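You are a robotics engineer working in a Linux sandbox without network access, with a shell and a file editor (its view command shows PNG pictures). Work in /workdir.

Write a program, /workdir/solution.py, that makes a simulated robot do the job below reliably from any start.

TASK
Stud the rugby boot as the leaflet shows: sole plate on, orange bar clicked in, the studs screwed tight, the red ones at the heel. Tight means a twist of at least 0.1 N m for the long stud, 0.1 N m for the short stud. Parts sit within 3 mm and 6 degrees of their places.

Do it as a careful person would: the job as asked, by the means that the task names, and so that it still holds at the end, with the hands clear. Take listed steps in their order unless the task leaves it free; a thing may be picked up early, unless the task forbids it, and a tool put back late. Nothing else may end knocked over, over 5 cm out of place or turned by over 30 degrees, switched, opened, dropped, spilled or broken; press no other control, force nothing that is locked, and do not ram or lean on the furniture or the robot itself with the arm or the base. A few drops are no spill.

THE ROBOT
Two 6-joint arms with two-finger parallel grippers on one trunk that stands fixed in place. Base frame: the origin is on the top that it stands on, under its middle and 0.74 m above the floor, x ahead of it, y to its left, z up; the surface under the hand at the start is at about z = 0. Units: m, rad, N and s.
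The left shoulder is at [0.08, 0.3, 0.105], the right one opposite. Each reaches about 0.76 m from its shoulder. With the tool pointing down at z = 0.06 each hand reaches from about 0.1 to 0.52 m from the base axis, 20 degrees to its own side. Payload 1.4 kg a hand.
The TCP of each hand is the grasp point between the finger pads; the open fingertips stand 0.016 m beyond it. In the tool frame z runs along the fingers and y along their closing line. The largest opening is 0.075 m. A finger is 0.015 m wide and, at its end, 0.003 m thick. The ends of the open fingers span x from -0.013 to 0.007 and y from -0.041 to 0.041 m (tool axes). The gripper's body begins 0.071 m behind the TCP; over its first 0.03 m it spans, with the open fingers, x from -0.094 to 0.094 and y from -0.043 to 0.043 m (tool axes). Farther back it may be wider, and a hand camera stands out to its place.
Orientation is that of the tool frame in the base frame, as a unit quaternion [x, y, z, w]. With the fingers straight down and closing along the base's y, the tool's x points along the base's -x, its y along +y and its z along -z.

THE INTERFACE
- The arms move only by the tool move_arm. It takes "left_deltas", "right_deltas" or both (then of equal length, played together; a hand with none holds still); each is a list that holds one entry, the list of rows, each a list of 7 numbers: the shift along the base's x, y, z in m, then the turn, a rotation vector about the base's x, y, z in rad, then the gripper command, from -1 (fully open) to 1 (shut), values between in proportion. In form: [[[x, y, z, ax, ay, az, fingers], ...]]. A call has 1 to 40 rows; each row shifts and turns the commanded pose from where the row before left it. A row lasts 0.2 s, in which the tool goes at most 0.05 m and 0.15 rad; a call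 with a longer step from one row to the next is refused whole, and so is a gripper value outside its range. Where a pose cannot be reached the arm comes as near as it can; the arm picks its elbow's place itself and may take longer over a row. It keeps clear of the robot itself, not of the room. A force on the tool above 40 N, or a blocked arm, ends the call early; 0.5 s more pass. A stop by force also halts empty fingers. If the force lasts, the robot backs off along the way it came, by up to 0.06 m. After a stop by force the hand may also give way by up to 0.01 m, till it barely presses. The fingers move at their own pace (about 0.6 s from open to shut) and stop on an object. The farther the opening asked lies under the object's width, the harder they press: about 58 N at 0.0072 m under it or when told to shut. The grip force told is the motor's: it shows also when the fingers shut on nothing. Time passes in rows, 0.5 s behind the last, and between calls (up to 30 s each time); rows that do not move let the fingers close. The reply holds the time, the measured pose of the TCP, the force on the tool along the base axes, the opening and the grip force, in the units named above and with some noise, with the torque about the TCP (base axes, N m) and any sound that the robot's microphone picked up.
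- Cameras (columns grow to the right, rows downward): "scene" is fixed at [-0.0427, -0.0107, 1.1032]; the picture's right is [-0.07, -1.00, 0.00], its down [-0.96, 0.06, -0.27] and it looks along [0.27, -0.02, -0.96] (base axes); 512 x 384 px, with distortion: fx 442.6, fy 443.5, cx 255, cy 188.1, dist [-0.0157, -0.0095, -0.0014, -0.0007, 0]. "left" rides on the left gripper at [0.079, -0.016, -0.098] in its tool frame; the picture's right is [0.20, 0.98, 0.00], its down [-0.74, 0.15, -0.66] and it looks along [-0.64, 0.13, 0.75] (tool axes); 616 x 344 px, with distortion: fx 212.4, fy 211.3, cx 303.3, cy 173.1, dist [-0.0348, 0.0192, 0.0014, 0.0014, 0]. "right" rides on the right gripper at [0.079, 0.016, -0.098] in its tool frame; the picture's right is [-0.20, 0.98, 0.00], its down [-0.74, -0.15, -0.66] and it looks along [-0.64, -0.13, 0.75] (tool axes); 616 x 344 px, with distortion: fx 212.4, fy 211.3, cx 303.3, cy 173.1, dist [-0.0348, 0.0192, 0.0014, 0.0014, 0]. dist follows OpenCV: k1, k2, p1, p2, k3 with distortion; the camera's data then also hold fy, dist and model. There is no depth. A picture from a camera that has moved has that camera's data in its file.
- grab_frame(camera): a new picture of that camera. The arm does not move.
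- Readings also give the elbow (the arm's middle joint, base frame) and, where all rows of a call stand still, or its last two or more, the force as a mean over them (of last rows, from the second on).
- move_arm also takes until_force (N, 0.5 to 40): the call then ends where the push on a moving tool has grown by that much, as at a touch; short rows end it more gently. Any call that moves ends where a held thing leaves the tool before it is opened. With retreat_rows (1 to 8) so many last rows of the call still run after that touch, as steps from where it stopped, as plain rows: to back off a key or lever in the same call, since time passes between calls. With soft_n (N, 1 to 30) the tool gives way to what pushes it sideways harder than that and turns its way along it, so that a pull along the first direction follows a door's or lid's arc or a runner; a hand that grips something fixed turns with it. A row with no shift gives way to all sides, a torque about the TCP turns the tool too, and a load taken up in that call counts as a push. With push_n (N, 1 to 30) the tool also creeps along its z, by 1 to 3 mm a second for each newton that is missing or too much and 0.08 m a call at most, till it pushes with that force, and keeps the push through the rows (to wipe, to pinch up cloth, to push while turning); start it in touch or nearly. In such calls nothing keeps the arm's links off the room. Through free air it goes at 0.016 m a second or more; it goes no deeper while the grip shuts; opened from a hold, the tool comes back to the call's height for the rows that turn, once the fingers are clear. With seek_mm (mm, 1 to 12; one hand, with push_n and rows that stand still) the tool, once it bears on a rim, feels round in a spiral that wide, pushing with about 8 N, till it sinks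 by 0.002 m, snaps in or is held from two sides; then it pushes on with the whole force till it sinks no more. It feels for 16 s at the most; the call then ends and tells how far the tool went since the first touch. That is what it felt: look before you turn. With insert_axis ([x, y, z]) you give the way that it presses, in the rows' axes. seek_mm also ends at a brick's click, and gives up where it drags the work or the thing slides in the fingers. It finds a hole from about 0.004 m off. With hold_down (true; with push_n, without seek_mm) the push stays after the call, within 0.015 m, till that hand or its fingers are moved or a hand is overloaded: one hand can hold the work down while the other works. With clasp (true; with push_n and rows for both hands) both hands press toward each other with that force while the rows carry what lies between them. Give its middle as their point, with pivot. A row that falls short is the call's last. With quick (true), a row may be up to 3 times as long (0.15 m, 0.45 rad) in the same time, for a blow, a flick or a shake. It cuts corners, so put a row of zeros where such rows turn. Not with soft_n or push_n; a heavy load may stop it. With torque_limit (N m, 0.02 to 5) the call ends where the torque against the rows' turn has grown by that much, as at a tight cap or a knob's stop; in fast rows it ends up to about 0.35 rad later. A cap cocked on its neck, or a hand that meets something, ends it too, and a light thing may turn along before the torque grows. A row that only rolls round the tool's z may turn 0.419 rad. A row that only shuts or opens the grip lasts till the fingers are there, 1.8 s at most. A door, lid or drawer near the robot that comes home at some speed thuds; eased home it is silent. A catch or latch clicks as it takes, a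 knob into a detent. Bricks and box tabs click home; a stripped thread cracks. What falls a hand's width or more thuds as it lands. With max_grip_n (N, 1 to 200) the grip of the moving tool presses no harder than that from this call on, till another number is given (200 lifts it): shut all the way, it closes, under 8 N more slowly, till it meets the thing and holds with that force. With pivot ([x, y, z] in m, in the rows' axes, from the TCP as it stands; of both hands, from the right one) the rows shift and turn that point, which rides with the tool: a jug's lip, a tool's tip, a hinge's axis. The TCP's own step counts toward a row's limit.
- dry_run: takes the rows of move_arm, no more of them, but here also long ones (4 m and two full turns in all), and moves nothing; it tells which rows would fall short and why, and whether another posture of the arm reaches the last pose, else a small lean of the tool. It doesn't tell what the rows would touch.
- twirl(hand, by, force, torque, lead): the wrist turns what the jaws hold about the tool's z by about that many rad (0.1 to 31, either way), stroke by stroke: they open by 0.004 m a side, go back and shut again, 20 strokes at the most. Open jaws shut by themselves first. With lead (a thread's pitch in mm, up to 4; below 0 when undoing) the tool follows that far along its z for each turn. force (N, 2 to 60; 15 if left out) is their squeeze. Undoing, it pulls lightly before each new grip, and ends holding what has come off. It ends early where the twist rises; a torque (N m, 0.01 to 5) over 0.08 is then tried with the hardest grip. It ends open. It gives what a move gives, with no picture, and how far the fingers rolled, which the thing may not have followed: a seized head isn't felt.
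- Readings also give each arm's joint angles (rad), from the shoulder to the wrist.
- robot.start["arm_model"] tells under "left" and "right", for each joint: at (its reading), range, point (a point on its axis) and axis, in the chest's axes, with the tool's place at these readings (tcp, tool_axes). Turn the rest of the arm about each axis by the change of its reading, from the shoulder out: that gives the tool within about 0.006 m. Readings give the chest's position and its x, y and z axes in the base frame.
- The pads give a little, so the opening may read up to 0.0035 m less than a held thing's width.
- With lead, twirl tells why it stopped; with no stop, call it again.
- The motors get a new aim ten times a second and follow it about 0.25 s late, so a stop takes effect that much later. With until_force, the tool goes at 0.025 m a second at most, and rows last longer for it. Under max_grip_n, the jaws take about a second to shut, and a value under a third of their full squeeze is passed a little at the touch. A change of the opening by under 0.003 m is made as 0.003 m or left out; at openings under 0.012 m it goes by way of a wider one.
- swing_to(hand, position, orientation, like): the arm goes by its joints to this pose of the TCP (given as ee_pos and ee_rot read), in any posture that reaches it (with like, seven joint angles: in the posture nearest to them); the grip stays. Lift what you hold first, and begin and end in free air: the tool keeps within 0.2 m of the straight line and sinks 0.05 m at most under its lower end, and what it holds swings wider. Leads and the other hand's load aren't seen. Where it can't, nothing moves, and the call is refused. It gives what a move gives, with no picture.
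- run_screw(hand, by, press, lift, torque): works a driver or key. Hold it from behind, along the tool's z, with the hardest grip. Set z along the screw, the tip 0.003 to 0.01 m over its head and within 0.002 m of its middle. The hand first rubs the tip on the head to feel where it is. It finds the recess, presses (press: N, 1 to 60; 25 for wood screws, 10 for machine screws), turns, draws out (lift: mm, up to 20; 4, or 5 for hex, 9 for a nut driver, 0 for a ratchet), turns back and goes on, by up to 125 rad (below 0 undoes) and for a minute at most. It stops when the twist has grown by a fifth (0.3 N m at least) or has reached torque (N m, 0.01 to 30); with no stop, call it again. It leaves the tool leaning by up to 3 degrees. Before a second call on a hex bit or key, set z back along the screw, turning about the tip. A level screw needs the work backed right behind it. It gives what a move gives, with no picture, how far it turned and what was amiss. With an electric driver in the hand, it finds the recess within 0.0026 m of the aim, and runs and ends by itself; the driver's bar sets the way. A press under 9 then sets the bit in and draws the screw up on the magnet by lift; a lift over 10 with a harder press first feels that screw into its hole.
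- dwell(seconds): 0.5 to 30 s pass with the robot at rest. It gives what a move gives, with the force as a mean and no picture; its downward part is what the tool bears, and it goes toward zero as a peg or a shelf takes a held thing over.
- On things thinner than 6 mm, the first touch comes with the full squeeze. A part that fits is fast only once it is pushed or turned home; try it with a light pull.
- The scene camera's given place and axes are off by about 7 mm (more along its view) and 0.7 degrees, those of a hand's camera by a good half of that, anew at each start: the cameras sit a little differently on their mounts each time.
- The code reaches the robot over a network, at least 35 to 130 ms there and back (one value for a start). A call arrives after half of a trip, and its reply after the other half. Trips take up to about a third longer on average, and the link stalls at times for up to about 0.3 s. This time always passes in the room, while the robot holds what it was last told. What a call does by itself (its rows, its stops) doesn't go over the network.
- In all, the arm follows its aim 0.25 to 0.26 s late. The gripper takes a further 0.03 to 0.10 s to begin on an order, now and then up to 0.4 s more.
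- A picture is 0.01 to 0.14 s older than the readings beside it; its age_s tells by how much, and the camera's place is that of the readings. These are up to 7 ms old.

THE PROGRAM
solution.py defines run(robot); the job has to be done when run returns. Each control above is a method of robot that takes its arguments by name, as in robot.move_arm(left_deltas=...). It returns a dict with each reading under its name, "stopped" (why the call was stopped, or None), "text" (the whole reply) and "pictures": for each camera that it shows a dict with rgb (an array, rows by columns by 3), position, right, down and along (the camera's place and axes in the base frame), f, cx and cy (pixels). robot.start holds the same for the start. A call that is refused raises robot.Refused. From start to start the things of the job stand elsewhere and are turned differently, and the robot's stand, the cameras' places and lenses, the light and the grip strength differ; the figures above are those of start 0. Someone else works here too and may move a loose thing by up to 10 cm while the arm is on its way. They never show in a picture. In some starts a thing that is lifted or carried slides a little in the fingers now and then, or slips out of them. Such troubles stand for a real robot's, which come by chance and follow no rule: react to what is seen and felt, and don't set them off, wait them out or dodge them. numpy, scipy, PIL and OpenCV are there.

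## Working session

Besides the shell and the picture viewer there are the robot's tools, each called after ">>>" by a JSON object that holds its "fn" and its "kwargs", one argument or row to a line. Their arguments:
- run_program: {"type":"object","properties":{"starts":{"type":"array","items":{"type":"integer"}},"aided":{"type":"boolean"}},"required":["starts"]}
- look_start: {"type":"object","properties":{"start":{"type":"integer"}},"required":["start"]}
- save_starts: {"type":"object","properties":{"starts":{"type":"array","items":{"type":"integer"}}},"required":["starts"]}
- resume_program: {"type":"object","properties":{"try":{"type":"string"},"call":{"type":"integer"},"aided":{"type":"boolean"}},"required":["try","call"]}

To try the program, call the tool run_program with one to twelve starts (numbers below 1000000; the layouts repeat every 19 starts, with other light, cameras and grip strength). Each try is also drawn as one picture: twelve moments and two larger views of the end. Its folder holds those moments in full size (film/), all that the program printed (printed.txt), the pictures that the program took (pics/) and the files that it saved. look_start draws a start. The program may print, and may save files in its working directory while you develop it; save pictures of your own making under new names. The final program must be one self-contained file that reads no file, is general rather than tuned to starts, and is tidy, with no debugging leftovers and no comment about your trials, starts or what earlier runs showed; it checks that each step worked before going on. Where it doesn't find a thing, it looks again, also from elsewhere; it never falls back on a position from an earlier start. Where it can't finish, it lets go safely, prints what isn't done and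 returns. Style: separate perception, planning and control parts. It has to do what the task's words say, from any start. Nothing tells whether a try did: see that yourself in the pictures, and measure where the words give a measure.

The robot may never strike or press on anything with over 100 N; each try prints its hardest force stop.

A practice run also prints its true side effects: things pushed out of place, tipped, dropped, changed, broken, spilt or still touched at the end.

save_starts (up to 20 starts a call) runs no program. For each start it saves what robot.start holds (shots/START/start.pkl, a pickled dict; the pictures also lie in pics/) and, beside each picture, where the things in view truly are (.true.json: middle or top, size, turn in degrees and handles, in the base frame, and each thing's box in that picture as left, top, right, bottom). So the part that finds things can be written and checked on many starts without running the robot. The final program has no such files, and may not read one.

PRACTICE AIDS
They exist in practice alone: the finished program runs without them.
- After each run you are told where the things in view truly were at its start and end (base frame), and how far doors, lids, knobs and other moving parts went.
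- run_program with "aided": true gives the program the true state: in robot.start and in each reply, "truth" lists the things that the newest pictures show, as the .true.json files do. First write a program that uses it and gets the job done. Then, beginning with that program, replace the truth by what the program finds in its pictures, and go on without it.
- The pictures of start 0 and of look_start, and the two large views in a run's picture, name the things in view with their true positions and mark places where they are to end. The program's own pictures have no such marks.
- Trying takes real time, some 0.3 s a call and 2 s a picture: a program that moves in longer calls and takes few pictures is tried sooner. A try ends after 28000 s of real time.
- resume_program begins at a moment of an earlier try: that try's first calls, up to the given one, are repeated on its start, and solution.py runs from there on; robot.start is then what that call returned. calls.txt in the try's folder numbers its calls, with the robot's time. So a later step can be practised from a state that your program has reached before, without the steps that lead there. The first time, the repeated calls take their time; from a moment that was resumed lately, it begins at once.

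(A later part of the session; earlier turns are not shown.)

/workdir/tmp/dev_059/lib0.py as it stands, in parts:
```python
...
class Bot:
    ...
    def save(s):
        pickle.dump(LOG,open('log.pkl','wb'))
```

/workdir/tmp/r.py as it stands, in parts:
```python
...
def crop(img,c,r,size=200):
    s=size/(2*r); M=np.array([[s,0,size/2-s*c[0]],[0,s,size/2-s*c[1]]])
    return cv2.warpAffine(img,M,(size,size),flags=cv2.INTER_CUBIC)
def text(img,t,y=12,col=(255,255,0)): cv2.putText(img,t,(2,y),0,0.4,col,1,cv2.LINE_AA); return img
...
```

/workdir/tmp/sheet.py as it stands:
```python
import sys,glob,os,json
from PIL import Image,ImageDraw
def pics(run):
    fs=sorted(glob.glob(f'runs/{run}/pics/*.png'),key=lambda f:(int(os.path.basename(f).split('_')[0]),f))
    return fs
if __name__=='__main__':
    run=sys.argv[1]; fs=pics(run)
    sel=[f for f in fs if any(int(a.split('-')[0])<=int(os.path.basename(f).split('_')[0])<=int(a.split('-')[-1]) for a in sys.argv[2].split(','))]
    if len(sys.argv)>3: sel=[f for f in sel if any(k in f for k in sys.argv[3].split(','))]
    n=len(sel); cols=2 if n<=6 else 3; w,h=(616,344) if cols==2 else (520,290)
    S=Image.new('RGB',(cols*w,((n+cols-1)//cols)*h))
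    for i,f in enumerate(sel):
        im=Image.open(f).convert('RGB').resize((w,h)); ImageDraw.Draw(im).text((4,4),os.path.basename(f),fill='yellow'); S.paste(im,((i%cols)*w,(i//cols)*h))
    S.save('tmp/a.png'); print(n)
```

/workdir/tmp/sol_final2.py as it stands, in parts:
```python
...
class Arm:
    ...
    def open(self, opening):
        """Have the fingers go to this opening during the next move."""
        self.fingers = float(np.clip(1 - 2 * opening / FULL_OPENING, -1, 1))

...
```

View /workdir/tmp/b.png

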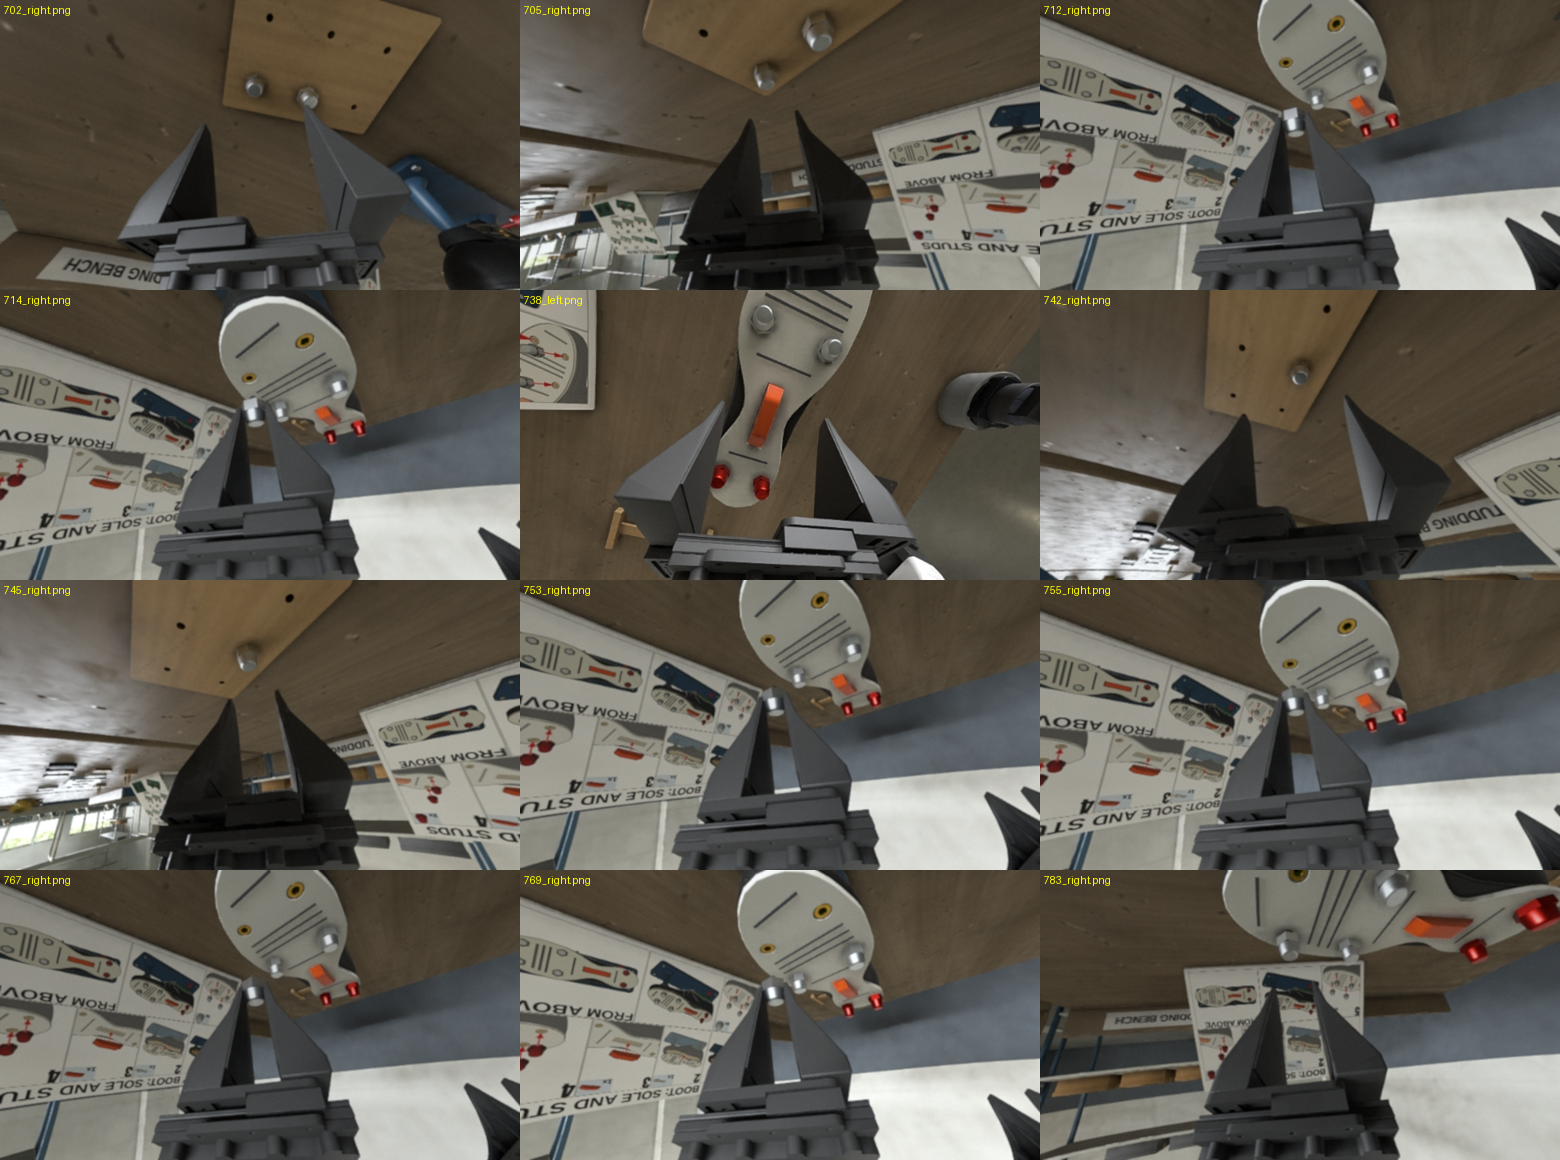

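View /workdir/tmp/a.png

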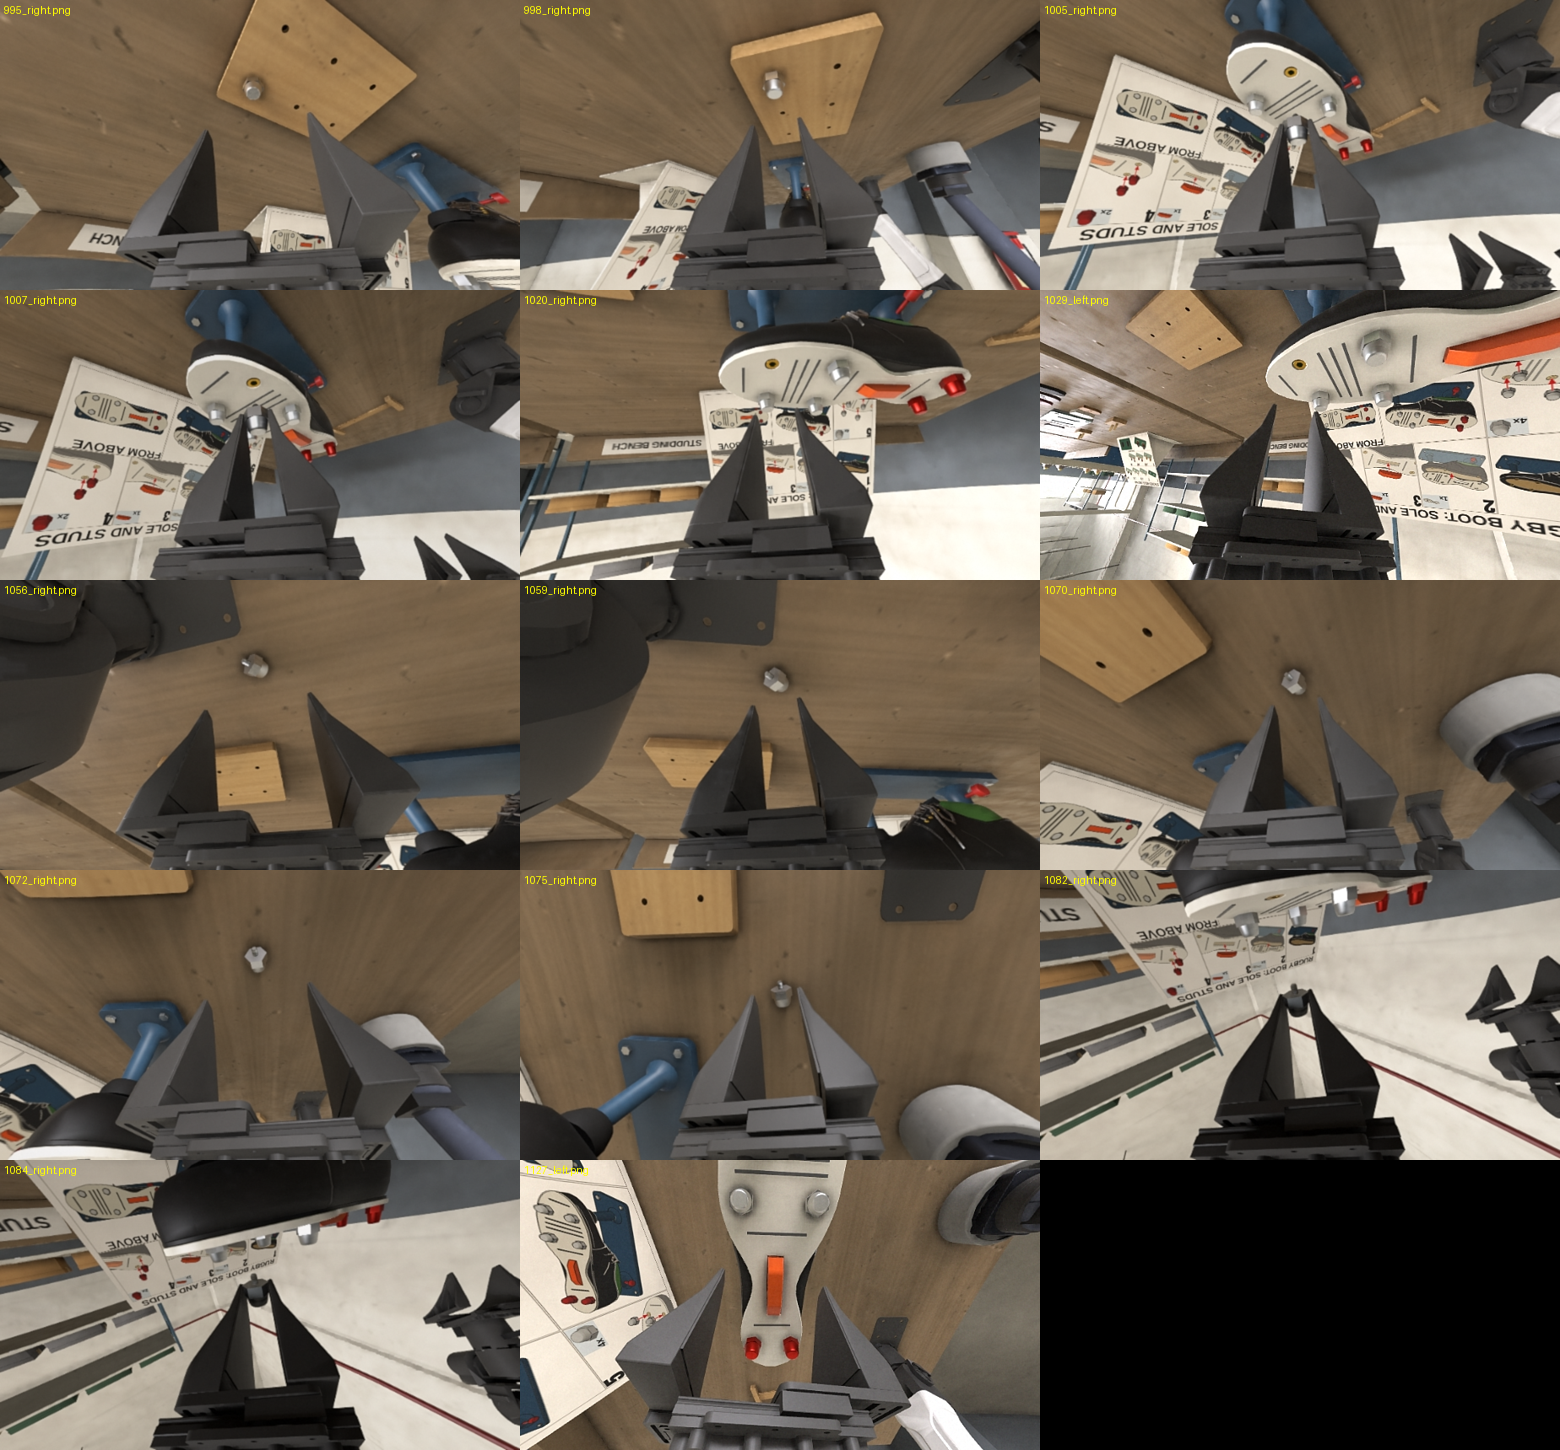

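```bash
cd /workdir && python - <<'E'
from PIL import Image,ImageDraw
L=[('224',n) for n in (574,589,712,714,753,755,767,769)]+[('226',n) for n in (867,869,1005,1007,1082,1084,735,737)]
S=Image.new('RGB',(4*400,4*360))
for i,(r,n) in enumerate(L):
    im=Image.open(f'runs/059_start{r}/pics/{n:03d}_right.png').convert('RGB').crop((260,95,360,185)).resize((400,360),Image.BICUBIC)
    ImageDraw.Draw(im).text((4,4),f'{r} {n}',fill='red'); S.paste(im,((i%4)*400,(i//4)*360))
S.save('tmp/a.png')
import sys; sys.path.insert(0,'tmp')
from sheet import *
for r,(a,b) in (('224',(700,745)),('226',(995,1130))):
    fs=pics('059_start'+r)[3:]
    C=[l.split() for l in open(f'runs/059_start{r}/calls.txt')]
    g=[l for l in C if l[3]=='grab_frame']
    m={l[0]:os.path.basename(f) for l,f in zip(g,fs)}
    cs=[int(c) for c,f in m.items() if a<=int(f.split('_')[0])<=b]
    prev=None;out=[]
    for l in C[min(cs)-1:max(cs)]:
        t=float(l[1]); out.append(f"{l[0]}:{'' if prev is None else round(t-prev,1)}"+(f"[{m[l[0]][:-4]}]" if l[0] in m else '' if l[3]=='move_arm' else l[3])); prev=t
    print(r,' '.join(out))
E
```

```text
224 640:[702_right] 641:2.0 642:3.4 643:0.1[705_right] 644:2.2 645:1.0 646:1.4 647:1.2 648:2.0 649:3.6 650:0.1[712_right] 651:1.3 652:0.1[714_right] 653:1.3 654:1.0 655:1.6 656:1.0 657:1.1 658:1.0 659:1.4 660:1.0 661:1.0 662:1.0 663:1.2 664:1.0 665:1.0 666:1.0 667:1.7 668:1.0 669:1.0 670:1.0 671:2.2 672:1.0 673:1.8 674:5.5 675:4.5 676:0.0[738_left] 677:28.2 678:3.7 679:0.1[742_right] 680:2.2 681:2.2 682:0.1[745_right]
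226 926:[995_right] 927:2.2 928:3.1 929:0.1[998_right] 930:2.3 931:1.0 932:1.4 933:1.4 934:1.9 935:3.7 936:0.1[1005_right] 937:1.3 938:0.1[1007_right] 939:1.7 940:1.8 941:1.0 942:1.1 943:1.0 944:1.9 945:4.5 946:1.4 947:1.0 948:1.0 949:1.9 950:1.7 951:0.1[1020_right] 952:2.1 953:1.4 954:2.2 955:1.1 956:1.8 957:4.5 958:1.3 959:5.6 960:0.1[1029_left] 961:2.2 962:1.2 963:3.5 964:1.4 965:1.9 966:5.6 967:0.1[1036_scene] 968:3.3 969:0.1[1038_left] 970:4.5 971:0.1[1040_left] 972:2.6 973:0.2[1042_left] 974:7.6 975:0.1[1044_left] 976:5.3 977:3.2 978:0.1[1047_right] 979:4.5 980:0.1[1049_right] 981:2.6 982:0.1[1051_right] 983:7.9 984:0.1[1053_right] 985:5.3 986:4.6 987:0.1[1056_right] 988:4.8 989:3.1 990:0.1[1059_right] 991:2.3 992:1.0 993:1.5 994:1.4 995:1.8 996:5.2 997:1.4 998:1.7 999:1.0 1000:1.8 1001:0.1[1070_right] 1002:2.3 1003:0.1[1072_right] 1004:2.5 1005:2.5 1006:0.1[1075_right] 1007:2.1 1008:1.0 1009:1.5 1010:1.2 1011:1.8 1012:6.2 1013:0.1[1082_right] 1014:1.5 1015:0.1[1084_right] 1016:1.7 1017:1.0 1018:1.6 1019:1.1 1020:1.1 1021:1.2 1022:1.4 1023:1.0 1024:1.1 1025:1.1 1026:1.5 1027:1.0 1028:1.1 1029:1.1 1030:1.4 1031:1.0 1032:1.0 1033:1.1 1034:1.4 1035:1.0 1036:1.0 1037:1.1 1038:1.4 1039:1.0 1040:1.1 1041:1.0 1042:1.2 1043:1.0 1044:1.0 1045:1.1 1046:1.4 1047:1.0 1048:1.2 1049:1.4 1050:1.1 1051:1.0 1052:1.5 1053:1.0 1054:1.9 1055:4.6 1056:4.3 1057:0.1[1127_left] 1058:27.0 1059:0.1[1129_scene]
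```

View /workdir/tmp/a.png

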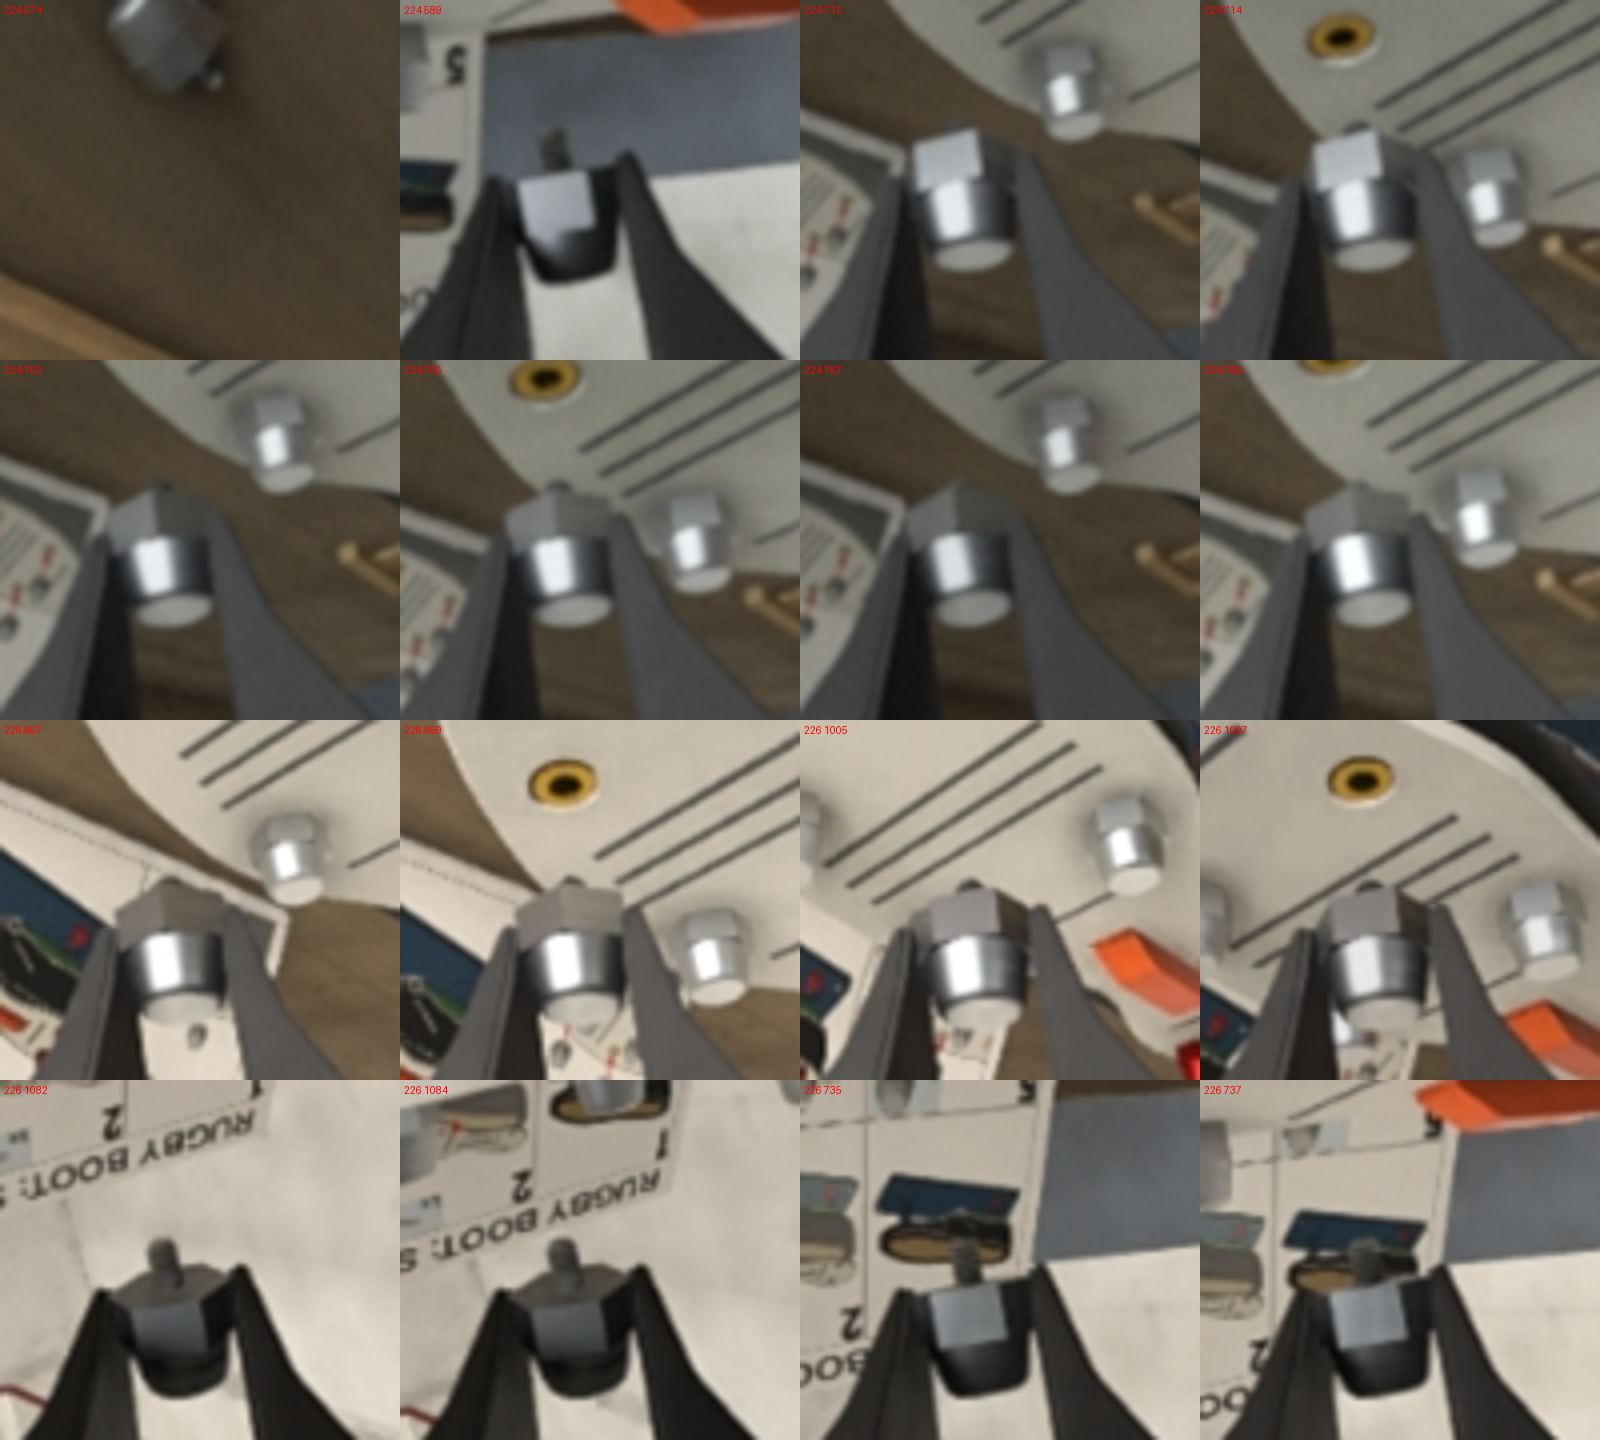

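```bash
cd /workdir && cat dev/p6_arm.py
```

```text
# ======================================================================================
# Control: one arm
# ======================================================================================


REST = np.array([0.7, -0.5, 1.5, 1.3, 0, 0])
FULL_GRIP, STUD_GRIP = 200, 35          # N
MIRROR = {"left": np.ones(6), "right": np.array([-1, 1, 1, 1, -1, -1])}


class Trouble(Exception):
    """A step did not go as planned; it may be tried again."""


class Arm:
    """Moves one arm by joint paths. Its joints are soft and stick, so each aim leads its joint a little."""

    FRICTION = np.array([0.006, 0.014, 0.013, 0.012, 0.011, 0.010])       # rad
    STIFFNESS = np.array([80, 80, 80, 10, 5, 5])                           # N m / rad
    SCATTER = np.array([0.002, 0, 0.002, 0.002, 0.002, 0.002])             # rad, of where a joint comes to rest
    MOUNTS = {"left": (0.07864, -0.0162, -0.0977, -0.6, -0.4881, 1.3049),
              "right": (0.07864, 0.0162, -0.0977, -0.515, -0.6322, 1.6907)}

    def __init__(self, robot, hand):
        self.robot, self.hand, self.rest = robot, hand, REST * MIRROR[hand]
        self.chain = Chain(robot.start["arm_model"][hand], np.array(robot.start["chest position"]))
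        self.calibration = Calibration(self.chain, twist(np.array(self.MOUNTS[hand])))
        self.friction, self.offset = self.FRICTION.copy(), np.zeros(6)
        self.q, self.lag, self.snapped = None, np.zeros(6), False
        self.read(robot.start)
        self.aim, self.load = self.q.copy(), ()
        self.open(self.opening)

    def read(self, reply):
        self.angles = reply[self.hand + "_joint angles"]
        q = (np.array(self.angles)[self.chain.JOINTS] - self.chain.zero) * self.chain.sign
        J = self.chain.jacobian(q)[:3]
        miss = reply[self.hand + "_ee_pos"] - self.chain.forward(q)[:3, 3]
        q = q + J.T @ np.linalg.solve(J @ J.T + 0.35 ** 2 * np.eye(3), miss)
        if self.q is not None:
            self.lag = np.clip(self.lag + (abs(q - self.q) > 0.0012) * (q - self.q) / 0.003, -1, 1)
        self.q, self.opening, self.twist = q, reply[self.hand + "_opening"], reply[self.hand + "_wrist_torque"][2]

    @property
    def tool(self):
        return self.calibration.tool(self.q, self.lag)

    @property
    def resting(self):
        return norm((self.q - self.rest) * JOINT_WEIGHT) <= 0.03

    def facing(self):
        """A yaw at which the fingers face the flats of the stud that they grip."""
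        return yaw_of(self.tool) + np.pi / 6 * (self.opening > ON_CORNERS)

    def shape(self, opening=None, load=None):
        opening = max(self.opening, FULL_OPENING * (1 - self.fingers) / 2) if opening is None else opening
        return Shape(self.calibration, opening, self.load if load is None else load)

    def motors(self, T):
        return self.calibration.motors(T)

    def look(self):
        picture = self.robot.grab_frame(camera=self.hand)["pictures"][self.hand]
        return View(picture, self.calibration, self.q, self.lag, self.opening)

    def rows_to(self, aim):
        """The rows that take the arm from its last aim to a new one."""
        A, B = self.chain.forward(np.array([self.aim, aim]))
        step = np.r_[B[:3, 3] - A[:3, 3], rotvec(B[:3, :3] @ A[:3, :3].T)] * (aim != self.aim).any()
        count = int(max(1, np.ceil(norm(step[:3]) / 0.049), np.ceil(norm(step[3:]) / 0.148)))
        self.aim = aim
        return [[*map(float, step / count), self.fingers]] * count

    def send(self, rows, **options):
        """Have the robot play rows. Returns why it stopped early, or None."""
        try:
            reply = self.robot.move_arm(**{self.hand + "_deltas": [rows]}, **options)
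        except self.robot.Refused as refusal:
            self.halt()
            raise Trouble(str(refusal)) from refusal
        self.read(reply)
        if "snap" in reply["text"]:
            self.snapped, self.load = True, ()          # what has snapped into place is no longer carried
        stopped = reply["stopped"]
        if "out of reach" in reply["text"]:
            if norm(np.subtract(*self.chain.forward(np.array([self.q, self.aim])))[:3, 3]) > 0.012:
                stopped = stopped or "the arm does not reach there"
            self.halt()
        elif stopped:
            self.aim, self.offset = self.q.copy(), np.zeros(6)
        if len(self.load) and (self.opening < 0.008 or "left the tool" in (stopped or "")):
            self.load = ()
            raise Trouble("it slipped from the fingers")
        return stopped

    def play(self, aims, rest=1, **options):
        """Go through joint aims, one a row, and stand still for `rest` rows. Returns why it stopped early, or None."""
        aims, stopped = [*aims] + [aims[-1] if len(aims) else self.aim] * rest, None
        while aims and not stopped:
            rows = []
            while aims and len(rows) < 37:
                rows += self.rows_to(aims.pop(0))
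            stopped = self.send(rows, **options)
        return stopped

    def halt(self):
        """Make the pose that the arm has its aim, where the robot has not taken the aim that was sent."""
        T = self.chain.forward(self.q)
        self.aim, self.offset = self.q.copy(), np.zeros(6)
        with contextlib.suppress(self.robot.Refused):
            self.read(self.robot.swing_to(hand=self.hand, position=T[:3, 3].tolist(), like=self.angles,
                                          orientation=Rotation.from_matrix(T[:3, :3]).as_quat().tolist()))

    def leading(self, path):
        """The aims that take the joints along a path, and the way that each joint goes last."""
        aims, reached, way = [], self.q, np.zeros(6)
        for q in path:
            moves = abs(q - reached) > 0.0008
            reached, way = np.where(moves, q, reached), np.where(moves, np.sign(q - reached), way)
            aims.append(reached + self.offset + way * self.friction)
        return np.array(aims), way

    def strain(self, q, force, spot=PINCH):
        """How far beyond q the aims must lie for a spot of the tool to push with this force."""
        lever = self.chain.forward(q)[:3, :3] @ spot
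        return self.chain.jacobian(q).T @ np.r_[force, np.cross(lever, force)] / self.STIFFNESS

    def drive(self, path, touching=False, rest=1, push=None, spot=PINCH, grip=None, **options):
        """Go along a joint path, one point a row, perhaps pushing all the way, or setting the fingers first."""
        if not (self.chain.slack(path) > -0.002).all() and self.chain.slack(path).min() < self.chain.slack(self.q):
            raise Trouble("the arm does not reach there")
        before = self.q
        aims, way = self.leading(path)
        if push is not None:
            aims += [self.strain(q, push, spot) for q in path]
        if grip is not None:
            self.open(grip)
            aims = np.vstack([self.aim, aims])
        stopped = self.play(aims, rest, **options)
        if stopped and not ("torque_limit" in options and "torque" in stopped):
            raise Trouble(stopped)
        if not touching and not stopped and push is None:
            short = np.clip(path[-1] - self.q, -0.015, 0.015) * abs(way)
            short = np.where(abs(self.q - before) < 0.001, way * np.maximum(abs(short), 0.006), short)
            self.offset += 0.35 * short
            self.friction = np.clip(self.friction + 0.25 * short * way, 0.4 * self.FRICTION, 2.5 * self.FRICTION)
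        return stopped

    def joints(self, poses):
        """The joint path that takes the tool through these true poses, backlash and all."""
        path, lag, last = [], self.lag, self.motors(self.tool)
        for q in self.motors(poses):
            lag, last = np.clip(lag + (q - last) / 0.003, -1, 1), q
            path.append(q - self.calibration.values[2] * lag)

    def follow(self, poses, **options):
        return self.drive(self.joints(poses), **options)

    def line(self, T, step=0.012, spot=PINCH, **options):
        return self.follow(between(self.tool, T, step, spot), **options)

    def rise(self, height, step=0.012):
        """Go straight up, or as nearly so as the joints allow."""
        path = self.joints(between(self.tool, shifted(self.tool, height * Z), step))
        if np.isnan(path).any() or (path[:, 2] + self.chain.crank).min() < 0.15:
            self.lower(-height, step=step)
        else:
            self.drive(np.clip(path, self.chain.low + 0.02, self.chain.high - 0.02))

    def travel(self, goal, obstacles, step=0.035):
        """Go to a joint vector by a free path. Fingers that are to narrow do so first, to need less room."""
        if not len(self.load) and self.opening > FULL_OPENING * (1 - self.fingers) / 2 + 0.01:
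            self.play([])
        corners = None if np.isnan(goal).any() else find_path(self.shape(), self.q, goal, obstacles)
        if corners is None:
            raise Trouble("no free path")
        self.drive(paced(self.chain, [self.q, *corners], step), rest=2)

    def open(self, opening):
        """Have the fingers go to this opening during the next move."""
        self.fingers = float(np.clip(1 - 2 * opening / FULL_OPENING, -1, 1))

    def grip(self, opening, force=FULL_GRIP):
        """Set the fingers now."""
        self.open(opening)
        self.play([], max_grip_n=force)

    def slopes(self, spots):
        """How spots of the tool shift with each joint."""
        axis, point, T = self.chain.axes(self.q)
        return np.cross(axis, apply(T, spots)[:, None] - point).transpose(0, 2, 1)

    def landing(self, T, spots):
        """What spots of the tool will miss their places in pose T by, once the shoulder has lowered them to that
        height; and the shoulder's turn for it."""
        miss, slope = apply(self.tool, spots) - apply(T, spots), self.slopes(spots)[..., 1]
        turn = -miss[:, 2].mean() / slope[:, 2].mean()
        return miss + turn * slope, turn

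    def correct(self, T, spots, gap):
        """Make ready to land in pose T from `gap` above it. A joint cannot be set finely, so few joints move."""
        miss, turn = self.landing(T, spots)
        weights, slopes = np.array([1, 1, 0.4]) / np.sqrt(len(spots)), self.slopes(spots)
        J = np.vstack([(slopes * weights[:, None]).reshape(-1, 6), 0.02 * self.chain.jacobian(self.q)[3:]])
        wanted = np.r_[-(miss * weights).ravel(), 0.02 * rotvec(T[:3, :3] @ self.tool[:3, :3].T)]
        best, least = np.zeros(6), np.inf
        for moved in itertools.product((0, 1), (1,), (0, 1), (0, 1), (0, 1), (0, 1)):
            step = np.linalg.solve((J * moved).T @ (J * moved) + 1e-4 * np.eye(6), (J * moved).T @ wanted)
            reversal = (step * self.lag < 0) * [1, 0, 0.3, 0.3, 0.3, 0.3]
            scatter = self.SCATTER * moved * (1 + reversal + (abs(step) < 0.003))
            cost = norm(J @ step - wanted) ** 2 + ((J * scatter) ** 2).sum()
            if cost < least:
                best, least = step, cost
        best[1] += turn + gap / slopes[:, 2, 1].mean()
        best[1] *= abs(best[1]) > 0.003
        best -= self.calibration.values[2] * (np.sign(best) - self.lag) * (abs(best) > 0.001)
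        self.drive((self.q + best)[None])

    def settle(self, T, spots, gap, tolerance, tries):
        """Hover so that the tool will land in pose T within a tolerance."""
        for _ in range(tries):
            miss = norm(self.landing(T, spots)[0] * (1, 1, 0.4)).max()
            height = (apply(self.tool, spots) - apply(T, spots))[:, 2].mean()
            if miss < tolerance and abs(height - gap) < 0.003:
                break
            self.correct(T, spots, gap)

    def lower(self, depth, spot=PINCH, step=0.003, **options):
        """Lower a spot of the tool, or raise it, with the shoulder alone."""
        turn = -depth / self.slopes([spot])[0, 2, 1]
        count = int(np.ceil(abs(depth) / step))
        self.drive(self.q + np.outer(np.arange(1, count + 1) / count, turn * np.eye(6)[1]), touching=True, **options)

    def sink(self, T):
        """Lower the fingertips till they are no higher than in pose T, or something stops them."""
        for extra in (0, 0.001, 0.002, 0.003):
            left = (apply(self.tool, PINCH) - apply(T, PINCH))[2]
            if left > 0.0004:
                self.lower(left + extra * (left < 0.004))

    def bear(self, force):
        """Push on what the tool touches or holds, then ease off. Returns its pose under that load."""
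        q = self.q
        strain = self.strain(q, force)
        lead = strain + self.friction * np.tanh(strain / 0.004)
        self.play([q + self.offset + share * lead for share in (0.5, 1)], 2)
        loaded = self.tool
        self.play([q + self.offset])
        return loaded

    def press(self, spot, most):
        """Press down harder and harder with a spot of the tool, till something snaps."""
        q, trim, start = self.q, np.zeros(6), apply(self.tool, spot)
        for force in np.arange(4, most, 3):
            strain = self.strain(q, -force * Z, spot)
            stopped = self.play([q + self.offset + strain + trim + self.friction * np.tanh(strain / 0.004)])
            if self.snapped or stopped or norm(apply(self.tool, spot) - start) > 0.012:
                break
            trim += 0.5 * (q - self.q) * [1, 0, 1, 1, 1, 1]
        note("pressed", force / 1000, self.snapped, trim, apply(self.tool, spot) - start)
        self.play([self.aim + share * (q + self.offset - self.aim) for share in (0.4, 0.8, 1)])
```

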